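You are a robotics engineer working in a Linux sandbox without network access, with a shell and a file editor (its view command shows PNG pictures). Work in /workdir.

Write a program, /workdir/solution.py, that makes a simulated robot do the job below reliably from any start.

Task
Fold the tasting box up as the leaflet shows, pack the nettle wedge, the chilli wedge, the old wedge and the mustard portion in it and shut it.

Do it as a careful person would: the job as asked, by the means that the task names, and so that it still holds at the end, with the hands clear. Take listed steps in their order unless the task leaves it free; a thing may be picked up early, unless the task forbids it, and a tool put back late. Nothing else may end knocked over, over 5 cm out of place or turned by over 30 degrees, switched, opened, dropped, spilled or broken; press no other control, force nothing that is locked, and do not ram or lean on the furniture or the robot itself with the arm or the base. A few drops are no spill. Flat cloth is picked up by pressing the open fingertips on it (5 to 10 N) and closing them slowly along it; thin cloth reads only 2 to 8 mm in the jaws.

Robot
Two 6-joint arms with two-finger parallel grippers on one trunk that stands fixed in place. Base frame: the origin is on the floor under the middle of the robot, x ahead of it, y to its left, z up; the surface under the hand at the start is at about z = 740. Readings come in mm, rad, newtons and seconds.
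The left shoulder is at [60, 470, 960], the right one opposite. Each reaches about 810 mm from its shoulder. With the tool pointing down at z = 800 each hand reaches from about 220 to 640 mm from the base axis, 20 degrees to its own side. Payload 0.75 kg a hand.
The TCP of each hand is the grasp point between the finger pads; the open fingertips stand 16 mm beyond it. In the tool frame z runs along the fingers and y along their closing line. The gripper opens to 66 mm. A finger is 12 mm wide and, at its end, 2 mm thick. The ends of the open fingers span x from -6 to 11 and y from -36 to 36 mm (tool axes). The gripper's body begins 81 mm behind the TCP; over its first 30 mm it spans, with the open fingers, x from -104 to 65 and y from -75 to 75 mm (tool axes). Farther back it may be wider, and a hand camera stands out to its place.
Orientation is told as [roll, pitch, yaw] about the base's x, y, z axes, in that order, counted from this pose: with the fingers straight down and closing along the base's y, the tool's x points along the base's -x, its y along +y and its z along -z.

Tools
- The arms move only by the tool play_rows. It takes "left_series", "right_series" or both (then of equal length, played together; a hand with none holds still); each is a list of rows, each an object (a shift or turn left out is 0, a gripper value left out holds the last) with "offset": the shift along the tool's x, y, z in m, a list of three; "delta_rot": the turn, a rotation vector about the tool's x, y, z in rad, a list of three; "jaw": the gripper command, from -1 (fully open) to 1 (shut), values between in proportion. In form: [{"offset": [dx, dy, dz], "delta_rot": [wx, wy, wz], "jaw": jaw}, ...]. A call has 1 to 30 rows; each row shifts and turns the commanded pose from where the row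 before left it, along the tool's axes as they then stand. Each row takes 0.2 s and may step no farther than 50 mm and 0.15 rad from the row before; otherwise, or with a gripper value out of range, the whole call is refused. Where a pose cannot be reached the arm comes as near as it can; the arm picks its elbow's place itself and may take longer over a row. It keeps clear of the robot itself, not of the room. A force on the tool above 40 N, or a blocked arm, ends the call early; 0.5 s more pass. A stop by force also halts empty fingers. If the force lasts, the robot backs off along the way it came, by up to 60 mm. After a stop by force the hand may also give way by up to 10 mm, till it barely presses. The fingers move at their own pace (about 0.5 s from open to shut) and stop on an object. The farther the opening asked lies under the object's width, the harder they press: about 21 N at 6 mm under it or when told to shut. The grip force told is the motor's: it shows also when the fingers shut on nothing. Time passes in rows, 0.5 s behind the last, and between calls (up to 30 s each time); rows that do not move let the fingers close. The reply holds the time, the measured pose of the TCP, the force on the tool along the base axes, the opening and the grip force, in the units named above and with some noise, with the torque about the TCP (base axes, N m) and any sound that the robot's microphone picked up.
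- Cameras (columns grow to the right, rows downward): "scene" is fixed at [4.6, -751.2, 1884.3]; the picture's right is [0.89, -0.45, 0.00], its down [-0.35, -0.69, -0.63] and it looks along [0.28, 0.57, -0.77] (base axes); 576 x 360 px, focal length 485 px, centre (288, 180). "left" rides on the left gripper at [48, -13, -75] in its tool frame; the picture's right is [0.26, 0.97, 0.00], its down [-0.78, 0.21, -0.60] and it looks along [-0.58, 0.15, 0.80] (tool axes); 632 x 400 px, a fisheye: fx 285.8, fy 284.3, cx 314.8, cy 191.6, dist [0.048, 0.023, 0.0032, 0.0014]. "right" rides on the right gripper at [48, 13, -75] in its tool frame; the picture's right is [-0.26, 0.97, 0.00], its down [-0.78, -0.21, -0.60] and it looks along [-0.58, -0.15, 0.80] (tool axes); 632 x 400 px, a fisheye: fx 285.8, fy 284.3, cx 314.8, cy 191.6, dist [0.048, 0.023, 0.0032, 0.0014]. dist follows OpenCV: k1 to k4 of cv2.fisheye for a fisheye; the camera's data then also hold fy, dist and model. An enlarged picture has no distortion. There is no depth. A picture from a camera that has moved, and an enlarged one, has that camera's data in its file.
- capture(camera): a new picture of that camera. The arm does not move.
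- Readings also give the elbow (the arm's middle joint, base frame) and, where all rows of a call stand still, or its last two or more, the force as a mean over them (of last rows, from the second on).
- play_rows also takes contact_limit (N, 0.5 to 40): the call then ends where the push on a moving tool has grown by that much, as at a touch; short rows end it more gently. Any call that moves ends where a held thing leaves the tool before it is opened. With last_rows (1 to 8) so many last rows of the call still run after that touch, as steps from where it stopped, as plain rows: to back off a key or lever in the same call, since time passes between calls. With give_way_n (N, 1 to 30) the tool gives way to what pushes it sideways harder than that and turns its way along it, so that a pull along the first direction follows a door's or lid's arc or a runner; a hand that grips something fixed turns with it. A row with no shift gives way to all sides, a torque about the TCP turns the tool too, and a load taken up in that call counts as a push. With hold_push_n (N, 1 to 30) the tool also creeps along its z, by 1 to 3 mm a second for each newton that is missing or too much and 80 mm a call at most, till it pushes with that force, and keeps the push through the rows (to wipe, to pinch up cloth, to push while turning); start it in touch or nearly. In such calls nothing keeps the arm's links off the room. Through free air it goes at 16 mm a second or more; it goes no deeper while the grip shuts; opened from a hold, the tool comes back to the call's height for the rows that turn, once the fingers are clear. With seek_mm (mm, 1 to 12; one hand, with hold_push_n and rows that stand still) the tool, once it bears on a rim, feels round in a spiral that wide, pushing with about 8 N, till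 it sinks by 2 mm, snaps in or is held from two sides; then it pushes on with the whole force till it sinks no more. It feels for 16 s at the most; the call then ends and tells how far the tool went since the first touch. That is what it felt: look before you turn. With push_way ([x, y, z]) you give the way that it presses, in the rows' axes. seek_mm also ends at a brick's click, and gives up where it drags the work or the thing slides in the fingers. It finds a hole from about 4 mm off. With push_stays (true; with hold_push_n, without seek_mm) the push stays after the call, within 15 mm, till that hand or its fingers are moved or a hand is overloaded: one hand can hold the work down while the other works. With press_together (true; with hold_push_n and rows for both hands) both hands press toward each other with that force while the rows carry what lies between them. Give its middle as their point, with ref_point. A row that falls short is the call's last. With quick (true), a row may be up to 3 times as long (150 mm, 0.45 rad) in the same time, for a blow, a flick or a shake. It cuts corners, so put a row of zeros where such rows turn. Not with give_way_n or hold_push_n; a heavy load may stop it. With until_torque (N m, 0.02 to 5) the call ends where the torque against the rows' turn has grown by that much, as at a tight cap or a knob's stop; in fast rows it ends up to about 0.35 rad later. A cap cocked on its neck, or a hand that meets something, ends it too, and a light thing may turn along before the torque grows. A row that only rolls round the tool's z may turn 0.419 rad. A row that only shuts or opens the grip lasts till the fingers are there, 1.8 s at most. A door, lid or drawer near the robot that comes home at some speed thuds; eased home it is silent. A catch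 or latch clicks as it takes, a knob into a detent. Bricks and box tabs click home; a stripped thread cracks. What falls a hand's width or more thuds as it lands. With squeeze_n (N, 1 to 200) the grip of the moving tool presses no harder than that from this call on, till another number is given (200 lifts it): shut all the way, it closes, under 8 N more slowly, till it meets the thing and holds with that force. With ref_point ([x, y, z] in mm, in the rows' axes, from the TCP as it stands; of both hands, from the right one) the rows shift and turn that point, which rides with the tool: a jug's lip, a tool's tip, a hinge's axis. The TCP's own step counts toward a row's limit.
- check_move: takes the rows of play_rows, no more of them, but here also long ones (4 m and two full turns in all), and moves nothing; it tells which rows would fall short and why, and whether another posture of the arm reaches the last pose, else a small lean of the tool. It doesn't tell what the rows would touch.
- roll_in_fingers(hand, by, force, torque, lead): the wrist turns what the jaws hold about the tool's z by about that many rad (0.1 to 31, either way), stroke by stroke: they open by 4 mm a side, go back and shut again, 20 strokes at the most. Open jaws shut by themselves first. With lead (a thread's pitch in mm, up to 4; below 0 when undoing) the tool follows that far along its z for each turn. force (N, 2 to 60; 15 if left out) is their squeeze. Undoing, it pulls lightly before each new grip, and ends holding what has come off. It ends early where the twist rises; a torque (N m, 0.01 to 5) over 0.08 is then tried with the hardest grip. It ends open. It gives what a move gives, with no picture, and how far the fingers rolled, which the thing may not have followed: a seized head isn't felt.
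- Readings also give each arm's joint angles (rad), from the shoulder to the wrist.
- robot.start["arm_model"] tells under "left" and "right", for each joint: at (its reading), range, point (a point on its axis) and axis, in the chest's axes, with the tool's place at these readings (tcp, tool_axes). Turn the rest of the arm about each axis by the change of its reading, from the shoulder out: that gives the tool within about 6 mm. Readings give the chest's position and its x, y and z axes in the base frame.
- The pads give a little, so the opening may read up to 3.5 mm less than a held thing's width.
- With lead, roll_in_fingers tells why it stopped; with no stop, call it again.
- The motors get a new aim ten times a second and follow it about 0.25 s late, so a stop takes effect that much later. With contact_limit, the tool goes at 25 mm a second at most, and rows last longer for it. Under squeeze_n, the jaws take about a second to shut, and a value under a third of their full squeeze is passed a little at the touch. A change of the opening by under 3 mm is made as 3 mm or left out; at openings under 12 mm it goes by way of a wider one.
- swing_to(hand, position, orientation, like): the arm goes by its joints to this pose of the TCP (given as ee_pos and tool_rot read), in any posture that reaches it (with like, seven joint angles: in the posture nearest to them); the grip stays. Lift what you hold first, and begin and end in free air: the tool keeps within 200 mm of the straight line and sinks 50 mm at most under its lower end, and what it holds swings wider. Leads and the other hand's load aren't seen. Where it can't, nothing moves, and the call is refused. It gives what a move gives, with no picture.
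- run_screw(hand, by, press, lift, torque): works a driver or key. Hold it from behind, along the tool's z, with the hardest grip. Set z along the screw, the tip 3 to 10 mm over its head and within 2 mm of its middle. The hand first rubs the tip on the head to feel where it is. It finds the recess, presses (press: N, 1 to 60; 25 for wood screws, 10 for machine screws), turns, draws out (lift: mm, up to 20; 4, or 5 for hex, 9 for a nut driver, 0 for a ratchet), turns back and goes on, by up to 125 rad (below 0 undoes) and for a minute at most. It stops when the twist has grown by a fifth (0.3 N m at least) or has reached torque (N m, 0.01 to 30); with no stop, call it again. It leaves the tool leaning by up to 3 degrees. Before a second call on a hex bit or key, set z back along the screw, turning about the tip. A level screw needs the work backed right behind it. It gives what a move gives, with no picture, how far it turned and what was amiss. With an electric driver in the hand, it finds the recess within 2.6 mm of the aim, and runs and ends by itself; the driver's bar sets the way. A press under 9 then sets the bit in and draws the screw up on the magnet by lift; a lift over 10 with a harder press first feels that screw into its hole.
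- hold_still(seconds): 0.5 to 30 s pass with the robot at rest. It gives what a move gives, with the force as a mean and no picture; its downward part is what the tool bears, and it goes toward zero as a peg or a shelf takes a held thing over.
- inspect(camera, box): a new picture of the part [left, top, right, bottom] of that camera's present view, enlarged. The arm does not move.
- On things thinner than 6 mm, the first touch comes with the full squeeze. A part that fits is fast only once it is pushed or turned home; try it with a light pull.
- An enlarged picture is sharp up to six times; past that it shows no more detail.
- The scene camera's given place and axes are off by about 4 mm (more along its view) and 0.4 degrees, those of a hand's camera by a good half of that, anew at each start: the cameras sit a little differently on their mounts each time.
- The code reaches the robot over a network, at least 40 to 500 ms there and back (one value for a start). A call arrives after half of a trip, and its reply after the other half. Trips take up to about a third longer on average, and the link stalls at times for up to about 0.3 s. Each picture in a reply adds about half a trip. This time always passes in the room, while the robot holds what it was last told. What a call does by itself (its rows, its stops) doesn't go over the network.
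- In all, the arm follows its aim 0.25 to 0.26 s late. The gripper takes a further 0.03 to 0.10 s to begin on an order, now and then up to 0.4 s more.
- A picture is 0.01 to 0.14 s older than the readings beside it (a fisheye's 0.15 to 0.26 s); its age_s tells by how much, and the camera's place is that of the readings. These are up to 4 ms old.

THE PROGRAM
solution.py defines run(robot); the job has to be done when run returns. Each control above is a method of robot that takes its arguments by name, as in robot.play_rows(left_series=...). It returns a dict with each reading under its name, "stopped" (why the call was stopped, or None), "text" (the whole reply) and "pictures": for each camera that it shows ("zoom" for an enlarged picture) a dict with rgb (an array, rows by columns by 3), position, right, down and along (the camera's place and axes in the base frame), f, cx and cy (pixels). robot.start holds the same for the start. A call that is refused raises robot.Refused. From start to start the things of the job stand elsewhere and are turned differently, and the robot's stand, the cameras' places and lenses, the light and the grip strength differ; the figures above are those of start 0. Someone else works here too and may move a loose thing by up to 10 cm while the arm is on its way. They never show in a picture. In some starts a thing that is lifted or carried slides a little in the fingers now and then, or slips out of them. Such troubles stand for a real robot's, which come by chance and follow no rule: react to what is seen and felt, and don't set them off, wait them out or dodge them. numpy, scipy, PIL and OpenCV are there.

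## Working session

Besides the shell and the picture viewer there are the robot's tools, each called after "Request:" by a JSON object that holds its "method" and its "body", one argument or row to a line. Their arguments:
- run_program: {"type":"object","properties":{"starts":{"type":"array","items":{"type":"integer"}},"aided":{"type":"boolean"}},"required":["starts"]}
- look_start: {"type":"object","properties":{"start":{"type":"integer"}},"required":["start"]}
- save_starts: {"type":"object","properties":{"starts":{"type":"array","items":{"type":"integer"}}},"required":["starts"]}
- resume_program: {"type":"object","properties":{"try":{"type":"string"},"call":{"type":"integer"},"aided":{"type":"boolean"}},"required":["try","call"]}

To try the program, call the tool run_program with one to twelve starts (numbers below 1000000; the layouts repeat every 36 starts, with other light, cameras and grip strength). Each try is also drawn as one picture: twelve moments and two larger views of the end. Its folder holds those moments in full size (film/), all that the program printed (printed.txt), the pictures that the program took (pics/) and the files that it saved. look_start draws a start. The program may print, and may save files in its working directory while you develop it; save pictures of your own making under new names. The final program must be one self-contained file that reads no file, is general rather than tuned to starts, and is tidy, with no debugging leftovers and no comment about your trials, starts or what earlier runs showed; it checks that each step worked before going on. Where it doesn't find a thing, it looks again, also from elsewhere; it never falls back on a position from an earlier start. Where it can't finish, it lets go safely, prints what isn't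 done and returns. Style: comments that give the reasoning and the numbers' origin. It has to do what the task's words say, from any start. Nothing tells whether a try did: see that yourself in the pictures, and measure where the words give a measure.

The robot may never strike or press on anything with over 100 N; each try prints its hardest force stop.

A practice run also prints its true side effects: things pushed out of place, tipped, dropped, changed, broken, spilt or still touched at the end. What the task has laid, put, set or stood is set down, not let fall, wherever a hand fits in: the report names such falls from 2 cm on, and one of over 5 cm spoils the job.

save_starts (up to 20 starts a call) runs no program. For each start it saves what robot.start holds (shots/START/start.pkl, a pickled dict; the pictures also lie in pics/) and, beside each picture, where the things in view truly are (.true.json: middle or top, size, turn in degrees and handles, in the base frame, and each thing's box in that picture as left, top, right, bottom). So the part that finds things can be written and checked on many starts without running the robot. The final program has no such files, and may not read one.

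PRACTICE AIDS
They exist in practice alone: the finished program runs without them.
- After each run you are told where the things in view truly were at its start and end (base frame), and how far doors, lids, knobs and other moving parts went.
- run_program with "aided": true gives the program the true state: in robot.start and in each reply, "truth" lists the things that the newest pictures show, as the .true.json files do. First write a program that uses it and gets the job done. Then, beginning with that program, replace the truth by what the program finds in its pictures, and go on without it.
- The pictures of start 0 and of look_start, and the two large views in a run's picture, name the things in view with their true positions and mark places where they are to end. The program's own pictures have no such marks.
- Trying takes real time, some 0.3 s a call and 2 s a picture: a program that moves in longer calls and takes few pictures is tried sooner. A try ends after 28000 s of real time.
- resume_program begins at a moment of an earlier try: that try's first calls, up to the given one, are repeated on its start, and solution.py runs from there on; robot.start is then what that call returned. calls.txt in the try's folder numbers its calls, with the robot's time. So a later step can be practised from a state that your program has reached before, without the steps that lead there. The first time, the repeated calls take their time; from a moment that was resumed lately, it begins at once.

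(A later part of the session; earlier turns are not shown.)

```bash
cd /workdir; ls dev dev/src dev/exp; wc -l dev/src/*
```

```text
dev:
build.sh
cal1.pkl
cal1.py
cal2.py
cal3.py
cal4.pkl
cal4.py
dry.py
exp
geom.py
gripviews.pkl
k1.py
kin0.py
lag1.py
lag2.py
lag3.py
leaf.py
lib0.py
list_starts.py
load.py
m0.png
m1.png
m2.png
p.sh
plot.py
rect0.py
servo1.py
servo2.py
snaps.py
src
t1.py
t2.py
top.py
v.png
v2.png
vis0.py

dev/exp:
d1.py
e1.py
e10.py
e11.py
e12.py
e13.py
e14.py
e15.py
e16.py
e17.py
e18.py
e19.py
e2.py
e20.py
e21.py
e22.py
e3.py
e4.py
e5.py
e6.py
e7.py
e8.py
e9.py

dev/src:
10_base.py
20_arm.py
30_vision.py
35_box.py
40_blank.py
50_robot.py
80_tmp.py
90_dev.py
   80 dev/src/10_base.py
  146 dev/src/20_arm.py
   38 dev/src/30_vision.py
   58 dev/src/35_box.py
  171 dev/src/40_blank.py
  213 dev/src/50_robot.py
  139 dev/src/80_tmp.py
  123 dev/src/90_dev.py
  968 total
```

```bash
cd /workdir; cat dev/src/35_box.py dev/src/80_tmp.py
```

```text
# ---------------------------------------------------------------------------------------------
# The box as a set of hinged panels
# ---------------------------------------------------------------------------------------------
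# The box frame has its origin on the table under the middle of the box's floor. Its u axis
# points away from the robot and v to the robot's left, where the front wall is. The sizes are
# measured in pictures of the flat blank.

CARD = 2.8               # thickness of the card (mm); it hinges about its middle
U, V = vec(1, 0, 0), vec(0, 1, 0)


def crease(origin, out):
    """The frame of a crease: x points out along its flat panel, y along the crease, z up."""
    return pose(origin, np.stack([out, np.cross(UP, out), UP], 1))


class Panel:
    def __init__(self, parent, at, out, corners):
        self.parent = parent
        self.crease = crease((*at, 0), out)
        self.corners = np.c_[corners, np.zeros(len(corners))]
        self.length = ((self.corners - self.crease[:3, 3]) @ out).max()


def strip(*half):
    """An outline that is the same on both sides of the v axis."""
    return list(half) + [(-u, v) for u, v in half[::-1]]


PANELS = {
    "floor": Panel(None, (0, 0), V, strip((91.5, -96.5), (91.5, 96.5))),
    "front": Panel("floor", (0, 96.5), V, strip((91.5, 96.5), (91.5, 149.6))),
    "top": Panel("front", (0, 149.6), V, strip((89, 149.6), (89, 156.4))),
    "inner": Panel("top", (0, 156.4), V, strip((89, 156.4), (86.5, 209.4))),
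    "back": Panel("floor", (0, -96.5), -V, strip((91.5, -149.5), (91.5, -96.5))),
    "lid": Panel("back", (0, -149.5), -V, strip((87, -332.7), (87, -149.5))),
    "flap": Panel("lid", (0, -332.7), -V, strip((70.5, -377.3), (82.5, -332.7))),
}
for where, s in (("near", -1), ("far", 1)):
    PANELS[where + " side"] = Panel("floor", (91.5 * s, 0), U * s, np.multiply(
        [(91.5, -93.2), (145, -93.2), (145, 93.2), (91.5, 93.2)], (s, 1)))
    for end, t in (("front", 1), ("back", -1)):
        PANELS[f"{where} {end} ear"] = Panel(where + " side", (118 * s, 93.2 * t), V * t, np.multiply(
            [(94, 93.2), (143.2, 93.2), (143.2, 133.5), (133, 153.5), (94, 153.5)], (s, t)))
    PANELS[where + " wing"] = Panel("lid", (87 * s, -240), U * s, np.multiply(
        [(87, -326), (132.4, -307.6), (132.4, -203), (122, -184), (112, -170), (100, -158),
         (87, -154.3)], (s, 1)))


def folded(angles):
    """For each panel, the move from its place in the flat blank to where the angles put it."""
    moves = {None: np.eye(4)}
    for name, panel in PANELS.items():
        hinge = panel.crease[:3, 3] + UP * CARD / 2
        moves[name] = moves[panel.parent] @ about(hinge, -panel.crease[:3, 1] * rad(angles.get(name, 0)))
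    return moves


def held(F, lean, tilt, toward, mount):
    """closing along F's x; body leaning toward -x by lean, and toward `toward` by tilt; big mount on that side if mount>0"""
    s = np.sign(F[:3, 1] @ toward)
    x = vec(0, -s * mount, 0)
    return F[:3, :3] @ about_y(-rad(lean)) @ turn(vec(-s * rad(tilt), 0, 0)) @ np.stack([x, np.cross(-UP, x), -UP], 1)
def finger(R, jaw=0, toward=UP):
    """lowest corner of the finger on the side `toward`"""
    return vec(3 - 7 * np.clip(R[2, 0] * 20, -1, 1), np.sign(R[:, 1] @ toward) * jaw / 2, 16)
def put(F, p, R, jaw=0, which=1):
    return tip_at(apply(F, p), R, finger(R, jaw, which * F[:3, 0]))
def against(rig, hand, goals, step, press):
    other = 'left' if hand == 'right' else 'right'; o = rig.arms[other]
    tk = rig.track(hand, goals, step)
    return rig.play({hand: tk, other: [(o.aim, None, -press * UP - p * (1, 1, 0)) for _, _, p in tk]})
def truthB(rig):
    b = rig.robot.truth['tasting box']; return flat(b['centre'][0], b['centre'][1], rad(b['yaw'] - 180))
def showf(rig, hand, F, tag):
    a = rig.arms[hand]; T = inverse(F) @ a.tool(); R = T[:3, :3]; X = vec(1, 0, 0)
    print(tag, 'in', apply(T, finger(R, a.width, -X)), 'out', apply(T, finger(R, a.width, X)), 'w', a.width, 'g', rig.robot.last[hand + '_grasp_force'], 'felt', F[:3, :3].T @ felt(a), tr(rig))
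def drag(rig, place, goal, press=8):
    spots = {'left': (20, 150), 'right': (30, -230)}
    R = {h: TOOL_DOWN @ about_z(0) for h in HANDS}
    def at(h, p, z): return tip_at(apply(flat(*p), (*spots[h], z)), about_z(p[2]) @ TOOL_DOWN)
    rig.play({h: rig.joint_track(h, [at(h, place, 70)], 30) for h in HANDS})
    rig.play({h: rig.track(h, [at(h, place, 14)], 20) + [] for h in HANDS})
    rig.play({h: rig.track(h, [at(h, place, 4), (at(h, place, CARD), 30, -press * UP)], 5) for h in HANDS})
    n = int(max(gap(at(h, place, 0), at(h, goal, 0))[0] for h in HANDS) / 8) + 1
    way = [place + (goal - place) * s for s in np.arange(1, n + 1) / n]
    pull = {h: 0.47 * press * unit((at(h, goal, 0) - at(h, place, 0))[:3, 3]) for h in HANDS}
    rig.play({h: rig.track(h, [(at(h, p, CARD), 30, pull[h] - press * UP) for p in way] + [(at(h, goal, CARD), 30, -press * UP), at(h, goal, CARD), at(h, goal, 80)], 20) for h in HANDS})
def placeof(B): return vec(B[0, 3], B[1, 3], np.arctan2(B[1, 0], B[0, 0]))
def relocate(rig, B, hand):
    v = rig.look(hand); place, n = fit_blank([v], placeof(B), (30, 12, 6, 3, 3)); print('   located', place[:2], round(deg(place[2]), 2), n, tr(rig)); return flat(*place)
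def straddle(rig, hand, B, C, length, tilt, mount, press=26, sq=13, top=30, quiet=False, lag=0.0, w0=65):
    own = vec(0, rig.arms[hand].side, 0) if abs(C[0, 0]) > 0.5 else U; F = B @ C
    at = lambda lean, z, w: put(F, (length + 3 - w0, 0, z), held(F, lean, tilt, own, mount), w, -1)
    show = (lambda t: None) if quiet else lambda t: showf(rig, hand, F, t)
    rig.travel(hand, at(-2.2, 70, w0), jaw=w0)
    rig.go(hand, at(-2.2, 12, w0), step=20); rig.settle(hand, 0.8); show('above')
    rig.go(hand, at(-2.2, 4.3, w0), *[(at(-2.2, CARD, w0), w0, -8 * UP)] * 2, step=5); show('press')
    rig.go(hand, *[(at(-2.2, CARD, w0 - 2), 0, -8 * UP)] * 7, squeeze_n=5); show('touch')
    push = -press * UP
    rig.go(hand, (at(-0.5, CARD, w0 - 3), 0, -12 * UP), (at(0.5, CARD, w0 - 3), 0, push)); show('press')
    rig.go(hand, *[(at(0.5, CARD, w0 - 3), 0, push)] * 3, squeeze_n=sq); show('squeeze')
    for a in range(6, top + 1, 6):
        rig.go(hand, (at(a * (1 - lag) - 5.2, CARD, w0 - 3), 0, push), (at(a * (1 - lag) - 2.2, CARD, w0 - 3), 0, push), step=5); show(f'rot{a}')
        if rig.arms[hand].width < 45: break
    w = rig.arms[hand].width + 3.5
    rig.go(hand, (at(a / 3, CARD, w0 - 3), 0, push), *[(at(a / 3, CARD, w), w, push)] * 3, (at(a / 3, CARD, w), w, 0 * UP), at(a / 3, 40, w), step=15); showf(rig, hand, F, 'free')
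    rig.go(hand, at(0, 70, 66), jaw=66, squeeze_n=200)
    return B
def hold(rig, hand, B, at, out, jaw, tilt, mount, press):
    F = B @ crease((*at, 0), out); R = held(F, 0, tilt, vec(0, rig.arms[hand].side, 0), mount)
    p = lambda z: put(F, (0, 0, z), R)
    rig.travel(hand, p(90), jaw=jaw); rig.go(hand, p(14), step=20); rig.settle(hand, 1.0)
    rig.go(hand, p(4.3), *[(p(CARD), jaw, -press * UP)] * 2, step=5)
def unhold(rig, hand, up=90):
    a = rig.arms[hand]; T = a.tool(a.aim); rig.go(hand, T, pose(UP * up) @ T)
def felt(a):
    J = np.stack([a.loads(a.q, d)[1] for d in np.eye(3)], 1)
    w = STIFFNESS / STIFFNESS.max()
    return np.linalg.lstsq(J * w[:, None] ** 0.5, (a.aim + a.strain - a.q) * w ** 0.5, rcond=None)[0]
def overfold(rig, hand, F, length, start, tilt, mount, dwell=0, lean=-15, quiet=False, top=140):
    own = vec(0, rig.arms[hand].side, 0); R = held(F, lean, tilt, own, mount); r = length - 11
    show = (lambda t: None) if quiet else lambda t: showf(rig, hand, F, t)
    at = lambda x, z: put(F, (x, 0, z), R, 66, 1)
    def arc(a, r=r, f=0):
        c, s = np.cos(rad(a)), np.sin(rad(a))
        return (at(r * c + 1.4 * s, 1.4 + r * s - 1.4 * c), 66, f * (F[:3, :3] @ vec(-s, 0, c)))
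    edge = length * np.cos(rad(start))
    rig.travel(hand, at(max(edge + 8, 25), 80), jaw=66); rig.go(hand, at(edge + 8, 4) if start < 60 else at(25, 35), step=20); rig.settle(hand); show('behind')
    if start < 60: rig.go(hand, arc(8, r - 2), arc(20, r - 6), arc(40, r - 6), arc(60, r - 4), step=5); show('60')
    else: rig.go(hand, arc(60))
    rig.go(hand, arc(80, f=1), arc(100, f=2), arc(120, f=3), arc(top, f=4), step=5); show('top')
    f = 4; since = None
    for k in range(40):
        T = inverse(F) @ rig.arms[hand].tool(); p = apply(T, finger(T[:3, :3], 66, U)); a = deg(np.arctan2(p[2] - 1.4, p[0])) + 2
        now = rig.robot.last.get('time_s', k)
        if since is None and a > top - 1.5: since = now; f *= 0.75
        if since is not None and now - since > dwell: break
        f = np.clip(f + np.clip((top - a) * 0.4, -3, 2), 0, 20); rig.go(hand, arc(top, f=f)); show(f'more {now:.0f} {a:.0f} {f:.1f}')
    rig.go(hand, *[arc(b) for b in (120, 100, 80)], at(30, 90), step=10); showf(rig, hand, F, 'free')
def ear(rig, hand, B, s, mount, start=0, top=160, dwell=1.0, fine=False, tilt=36, jaw=50):
    t = rig.arms[hand].side; F = B @ crease((92.5 * s, 93.2 * t, 0), U * s)
    def arc(a, off=0, up=0):
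        c, n = np.cos(rad(a)), np.sin(rad(a)); r = 47; N = vec(s * c, t * n, 0)
        lean = np.interp(a, (0, 90, 160), (7, 0, -17))
        R = turn(rad([0, lean * s, 0])) @ hand_axes((0, tilt * t), 90 * t * mount)
        d = 7 * abs(R[:, 0] @ N) + 2 * max(-c, 0) + 1.4 + off
        pad = TIP + (0, np.sign(R[0, 1] * s) * jaw / 2, 0)
        return B @ tip_at(vec(s * (92.5 - r * n), t * (93.2 + r * c), 13 + a / 20 + up) + d * N, R, pad)
    rig.travel(hand, arc(start, 17, 65), jaw=jaw)
    rig.go(hand, arc(start, 15), step=20)
    if fine:
        for a in (0, 15, 30, 45, 60, 80, 100, 120, 140, top):
            rig.go(hand, arc(a), step=8); showf(rig, hand, F, f'a{a}')
            if np.linalg.norm(felt(rig.arms[hand])) > 12: raise Trouble('jam')
    else:
        rig.go(hand, *[arc(a) for a in np.linspace(start, top, 14)], step=8); showf(rig, hand, F, 'round')
    if dwell: rig.note(rig.robot.hold_still(seconds=dwell))
    rig.go(hand, *[arc(a) for a in (140, 120, 100, 80)], arc(65), arc(65, 0, 60), step=20); showf(rig, hand, F, 'free')
def front(rig, B, fine=True, roll=0, u=0, skip=False):
    hand = 'left'; F = B @ crease((0, 0, 0), V)
    def at(v, z, lean, w):
        R = hand_axes((0, lean), roll); return (B @ tip_at((u, v, z), R, TIP - (0, np.sign(R[1, 1]) * w / 2, 0)), w, 0 * UP)
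    def run_(tag, goals, step=6, **k):
        for g in ([[g] for g in goals] if fine else [goals]):
            rig.go(hand, *g, step=step, **k); showf(rig, hand, F, tag)
            if np.linalg.norm(felt(rig.arms[hand])) > 22: raise Trouble('jam')
    rig.go(hand, at(235, 50, 20, 66)); rig.travel(hand, at(230, 50, 40, 0)[0], jaw=0); rig.go(hand, at(222, 8, 40, 0), step=20)
    run_('scoop', [at(200, 5, 40, 0)])
    def on(fw, wt, iw, r, lean, w):
        M = folded({'front': fw, 'top': wt, 'inner': iw})['inner']; p = apply(M, (0, 156.4 + r, -1)); return at(p[1], p[2], lean, w)
    run_('lift', [on(fw, 8, 7, r, 38, w) for fw, r, w in ((10, 45, 0), (25, 43, 12), (40, 43, 30), (55, 43, 45), (72, 43, 60), (90, 43, 62))])
    run_('over', [on(91, wt, iw, 45, lean, w) for wt, iw, lean, w in ((20, 12, 38, 62), (40, 12, 36, 65), (60, 12, 30, 65), (80, 12, 18, 62), (96, 14, 10, 56), (98, 30, 4, 46), (98, 45, 0, 37))], 5)
    run_('down', [on(91, wt, iw, 46, lean, w) for wt, iw, lean, w in ((98, 58, -2, 28), (92, 72, -3, 22), (86, 85, -3, 16))], 5)
    T = at(88.5, 8, -2, 9)[0]; print('holder', felt(rig.arms['right']))
    run_('pinch', [(T, 9, 0 * UP), (T, 0, 0 * UP), (T, 0, 0 * UP)]); shot(rig, hand)
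    rig.go(hand, *[(T, 30, 0 * UP)] * 3, pose(UP * 70) @ T); showf(rig, hand, F, 'free')
def nudge(rig, hand, B, s, v=45):
    t = rig.arms[hand].side; R = hand_axes((5 * s, 30 * t), -90 * t); pad = TIP + (0, np.sign(R[0, 1] * s) * 33, 0)
    at = lambda x, z: B @ tip_at((s * (93 + x), v * t, z), R, pad)
    rig.travel(hand, at(22, 85), jaw=66); rig.go(hand, at(22, 38), step=20); rig.go(hand, at(-3, 38), at(-3, 38), step=6)
    showf(rig, hand, B, 'nudge'); rig.go(hand, at(15, 38), at(15, 85), step=20); showf(rig, hand, B, 'free')
def edge_lift(rig, hand, F, length, top=45, push=6, roll=0, lean=4, follow=0.3, fine=True, jaw=66, tilt=(0, 0)):
    out = F[:3, 0]
    def at(a, off=0, f=0, down=0, up=0):
        c, s = np.cos(rad(a)), np.sin(rad(a))
        R = turn(F[:3, 1] * rad(lean - follow * a)) @ hand_axes(tilt, roll)
        T = put(F, ((length + off) * c + 1.4 * s, 0, 1.4 - 1.4 * c + (length + off) * s + up), R, jaw, 1)
        return (T, jaw, -f * (out * c + UP * s) - down * UP)
    show = lambda t: showf(rig, hand, F, t) if fine else None
    rig.travel(hand, at(0, 6, up=70)[0], jaw=jaw); rig.go(hand, at(0, 6, up=10), step=20); rig.settle(hand, 0.8)
    rig.go(hand, at(0, 5, up=1), at(0, 4, 0, 3), at(0, 0, 2, 3), at(0, 0, push + 2, 3), at(0, 0, push + 2, 3), step=5); show('push')
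    for a in range(9, top + 1, 9):
        rig.go(hand, at(a - 4.5, 0, push), at(a, 0, push), step=6); show(f'a{a}')
    rig.go(hand, at(top - 10, 0, push / 2), at(top - 20, 8), step=12); showf(rig, hand, F, 'free')
```

```bash
cd /workdir; cat dev/src/10_base.py dev/src/20_arm.py dev/src/30_vision.py
```

```text
"""Fold the tasting box, pack it and shut it."""
import re

import cv2
import numpy as np
from scipy.ndimage import map_coordinates
from scipy.spatial.transform import Rotation

TABLE = 740.0            # height of the table top (mm), from the task sheet
UP = np.array([0.0, 0.0, 1.0])
rad, deg = np.radians, np.degrees


class Trouble(Exception):
    """A step did not work, and trying again would not help."""


# ---------------------------------------------------------------------------------------------
# Poses are 4 x 4 matrices in mm.
# ---------------------------------------------------------------------------------------------

def vec(*a):
    return np.array(a, float)


def unit(v):
    v = np.asarray(v, float)
    return v / (np.linalg.norm(v, axis=-1, keepdims=True) + 1e-12)


def turn(w):
    """Rotation matrix of a rotation vector."""
    return cv2.Rodrigues(np.array(w, float))[0]


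def turn_of(R):
    return Rotation.from_matrix(R).as_rotvec()


def pose(p=(0, 0, 0), R=None):
    T = np.eye(4)
    T[:3, 3] = p
    if R is not None:
        T[:3, :3] = R
    return T


def inverse(T):
    return pose(-T[:3, :3].T @ T[:3, 3], T[:3, :3].T)


def apply(T, X):
    return np.asarray(X, float) @ T[:3, :3].T + T[:3, 3]


def about(point, w):
    """The turn by the rotation vector w about a point."""
    R = turn(w)
    return pose(point - R @ point, R)


def small(x, point=np.zeros(3)):
    """A correction of x[:3] mm and x[3:] degrees about a point."""
    return pose(x[:3]) @ about(point, rad(x[3:]))


def flat(x, y, yaw):
    """The frame of something that lies on the table."""
    return pose((x, y, TABLE), turn(UP * yaw))


def between(A, B, s):
    return pose(A[:3, 3] + s * (B[:3, 3] - A[:3, 3]),
                A[:3, :3] @ turn(s * turn_of(A[:3, :3].T @ B[:3, :3])))


def gap(A, B):
    """Distance (mm) and angle (rad) between two poses."""
    return (np.linalg.norm(A[:3, 3] - B[:3, 3]),
            np.linalg.norm(turn_of(A[:3, :3].T @ B[:3, :3])))


# ---------------------------------------------------------------------------------------------
# The arms
# ---------------------------------------------------------------------------------------------

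HANDS = ("left", "right")
TOOL_DOWN = np.diag([-1.0, 1.0, -1.0])      # the tool's axes at roll = pitch = yaw = 0
UPPER_ARM = vec(59.5, 0, 300)               # link lengths, from robot.start["arm_model"]
FOREARM, WRIST_TO_TCP = 300.0, 199.8
Q_MIN = vec(-3.054, -1.815, 0.035, -3.054, -1.833, -3.054)
Q_MAX = vec(3.054, 1.222, 3.107, 3.054, 2.199, 3.054)
TIP = vec(2.5, 0, 16)                       # middle of the shut fingertips, in the tool frame
# Each joint sags under the weight that it bears, and stops short of its command by its friction,
# which grows with that weight. The numbers are fitted to the joints' readings in free air; with
# them in the command, the tool's error falls from 8 mm to 1 mm.
WEIGHTS = vec(2.26 / 300, 4.66 / 300, 1.0)            # of elbow, wrist (per mm) and hand
SAG = rad([0, 0.13, 0.13, 0.45, 0.33, 0])             # per unit of their moment
FRICTION, FRICTION_BY_SAG = rad([0.26, 0.16, 0.17, 0.07, 0.05, 0.31]), 0.47
STIFFNESS = 1000 * vec(90, 265, 240, 55, 100, 30)     # N mm per rad, from pressing on a table


def about_y(a):
    c, s = np.cos(a), np.sin(a)
    return np.array([[c, 0, s], [0, 1, 0], [-s, 0, c]])


def about_z(a):
    c, s = np.cos(a), np.sin(a)
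    return np.array([[c, -s, 0], [s, c, 0], [0, 0, 1]])


class Arm:
    """Kinematics and state of one arm.

    `nominal` poses are those that the robot reads and is commanded in. True poses follow from
    them by `error`: six joint offsets, the pose of the arm's foot and that of its camera.
    """

    def __init__(self, name, start):
        self.name = name
        self.side = 1 if name == "left" else -1
        self.shoulder = vec(60, 470 * self.side, 960)
        self.signs = vec(-self.side, 1, 1, -self.side, 1, -self.side)
        self.error = np.zeros(18)
        self.read(start)
        self.mount = inverse(self.nominal(self.q)) @ camera_pose(start["pictures"][name])
        self.bias = np.zeros(6)             # what the command has to make up for besides sag
        self.jaw = 66.0
        self.restart(self.nominal(self.q), self.q)

    def restart(self, command, aim):
        self.command = command              # the pose that the robot adds the next row to
        self.aim = aim                      # where the joints are meant to be
        self.push = np.zeros(3)             # the force that the fingertips are meant to push with
        self.strain = np.zeros(6)           # how far the command lies beyond the aim for that
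        self.way = np.zeros(6)              # the way each joint last went, -1 to 1

    def read(self, reply):
        name = self.name
        R = Rotation.from_euler("xyz", reply[name + "_tool_rot"]).as_matrix() @ TOOL_DOWN
        joints = np.array(reply[name + "_joint angles"])[[0, 1, 3, 4, 5, 6]] * self.signs
        # The pose is read more finely than the joints, but fixes them badly near a singularity.
        q = self.joints_for(pose(reply[name + "_ee_pos"], R), joints)
        self.q = q if q is not None and np.abs(q - joints).max() < 0.005 else joints
        self.width = reply[name + "_gripper_width"]
        self.force = np.array(reply[name + "_wrist_force"])

    def links(self, q):
        """Elbow, wrist and the tool's axes."""
        A = about_z(q[0]) @ about_y(q[1])
        B = A @ about_y(q[2])
        elbow = self.shoulder + A @ UPPER_ARM
        return elbow, elbow + B[:, 2] * FOREARM, B @ about_z(q[3]) @ about_y(q[4]) @ about_z(q[5])

    def nominal(self, q):
        _, wrist, R = self.links(q)
        return pose(wrist + R[:, 2] * WRIST_TO_TCP, R)

    def joints_for(self, T, near):
        """Elbow-up joints for a nominal pose, the wrist as near as can be to `near`."""
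        w = T[:3, 3] - WRIST_TO_TCP * T[:3, 2] - self.shoulder
        upper, crook = np.linalg.norm(UPPER_ARM), np.arctan2(UPPER_ARM[0], UPPER_ARM[2])
        c = (w @ w - upper ** 2 - FOREARM ** 2) / (2 * upper * FOREARM)
        if abs(c) > 1:
            return None
        bend = np.arccos(c)
        q1 = np.arctan2(w[1], w[0])
        q2 = (np.arctan2(np.hypot(w[0], w[1]), w[2]) - crook
              - np.arctan2(FOREARM * np.sin(bend), upper + FOREARM * c))
        q3 = bend + crook
        M = (about_z(q1) @ about_y(q2 + q3)).T @ T[:3, :3]
        both = [vec(q1, q2, q3, np.arctan2(s * M[1, 2], s * M[0, 2]),
                    s * np.arccos(np.clip(M[2, 2], -1, 1)), np.arctan2(s * M[2, 1], -s * M[2, 0]))
                for s in (1, -1)]
        return both[0] if near is None else min(both, key=lambda q: np.abs(q - near).sum())

    def tool(self, q=None, error=None):
        """The tool's true pose."""
        e = self.error if error is None else error
        return small(e[6:12], self.shoulder) @ self.nominal((self.q if q is None else q) + rad(e[:6]))

    def camera(self, q, error=None):
        e = self.error if error is None else error
        return self.tool(q, e) @ self.mount @ small(e[12:])

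    def tip(self):
        return apply(self.tool(), TIP)

    def solve(self, T, near=None):
        """The joints, as they are read, that put the tool truly at T; None if there are none."""
        offsets = rad(self.error[:6])
        q = self.joints_for(inverse(small(self.error[6:12], self.shoulder)) @ T,
                            None if near is None else near + offsets)
        if q is None:
            return None
        q = q - offsets
        # With the elbow straighter than 0.2 rad, the allowance for friction would be out of reach.
        fits = (q > Q_MIN + 0.03).all() and (q < Q_MAX - 0.03).all() and q[2] > 0.4
        return q if fits else None

    def loads(self, q, push):
        """How far the joints give under the arm's weight, and under a push of the fingertips."""
        def energies(q):
            elbow, wrist, R = self.links(q)
            tip = wrist + R @ (TIP + UP * WRIST_TO_TCP)
            return vec(WEIGHTS @ (elbow[2], wrist[2], R[2, 2]), tip @ push)

        slopes = (np.array([energies(q + d) for d in np.eye(6) * 1e-4]) - energies(q)) / 1e-4
        return slopes[:, 0] * SAG, slopes[:, 1] / STIFFNESS

    def row(self, q, jaw=None, push=None):
        """The row that takes the joints to q, and pushes there. It moves the book-keeping on."""
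        self.push = np.zeros(3) if push is None else push
        sag, strain = self.loads(q, self.push)
        self.way = np.clip(self.way + (q + strain - self.aim - self.strain) / rad(0.08), -1, 1)
        self.aim, self.strain = q, strain
        friction = FRICTION + FRICTION_BY_SAG * np.abs(sag + strain)
        command = self.nominal(q + sag + strain + friction * self.way + self.bias)
        step = inverse(self.command) @ command
        self.command = command
        row = {"offset": (step[:3, 3] / 1000).tolist(), "delta_rot": turn_of(step[:3, :3]).tolist()}
        if jaw is not None and jaw != self.jaw:
            self.jaw = jaw
            row["jaw"] = float(np.clip(1 - jaw / 33, -1, 1))
        return row


# ---------------------------------------------------------------------------------------------
# Pictures
# ---------------------------------------------------------------------------------------------

def camera_pose(picture):
    R = np.stack([picture["right"], picture["down"], picture["along"]], 1)
    return pose(picture["position"], Rotation.from_matrix(R).as_matrix())


class View:
    """A picture, the true pose T of its camera, and the colour measures taken from it."""

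    def __init__(self, picture, T):
        self.lens = {k: picture[k] for k in ("f", "fy", "cx", "cy", "dist") if k in picture}
        self.T = T
        self.rgb = cv2.GaussianBlur(picture["rgb"].astype(np.float32), (0, 0), 0.7)
        self.light = self.rgb.sum(2)
        # Red against green: brown card reads about +0.06, the green table -0.12, greys near 0.
        self.red = (self.rgb[..., 0] - self.rgb[..., 1]) / (self.light + 30)

    def project(self, X, T=None):
        T = self.T if T is None else T
        Y = (X - T[:3, 3]) @ T[:3, :3]
        lens = self.lens
        if lens.get("dist") is not None:
            r = np.hypot(Y[..., 0], Y[..., 1]) + 1e-9
            t = np.arctan2(r, Y[..., 2])
            s = t * np.polyval(np.r_[lens["dist"][::-1], 1], t * t) / r
        else:
            s = 1 / np.maximum(Y[..., 2], 1.0)
        return np.stack([lens["f"] * Y[..., 0] * s + lens["cx"],
                         lens.get("fy", lens["f"]) * Y[..., 1] * s + lens["cy"]], -1)

    def sample(self, image, px):
        """The image's values at pixels; nan outside it."""
        return map_coordinates(image, [px[..., 1] - 0.5, px[..., 0] - 0.5], order=1, cval=np.nan)
```

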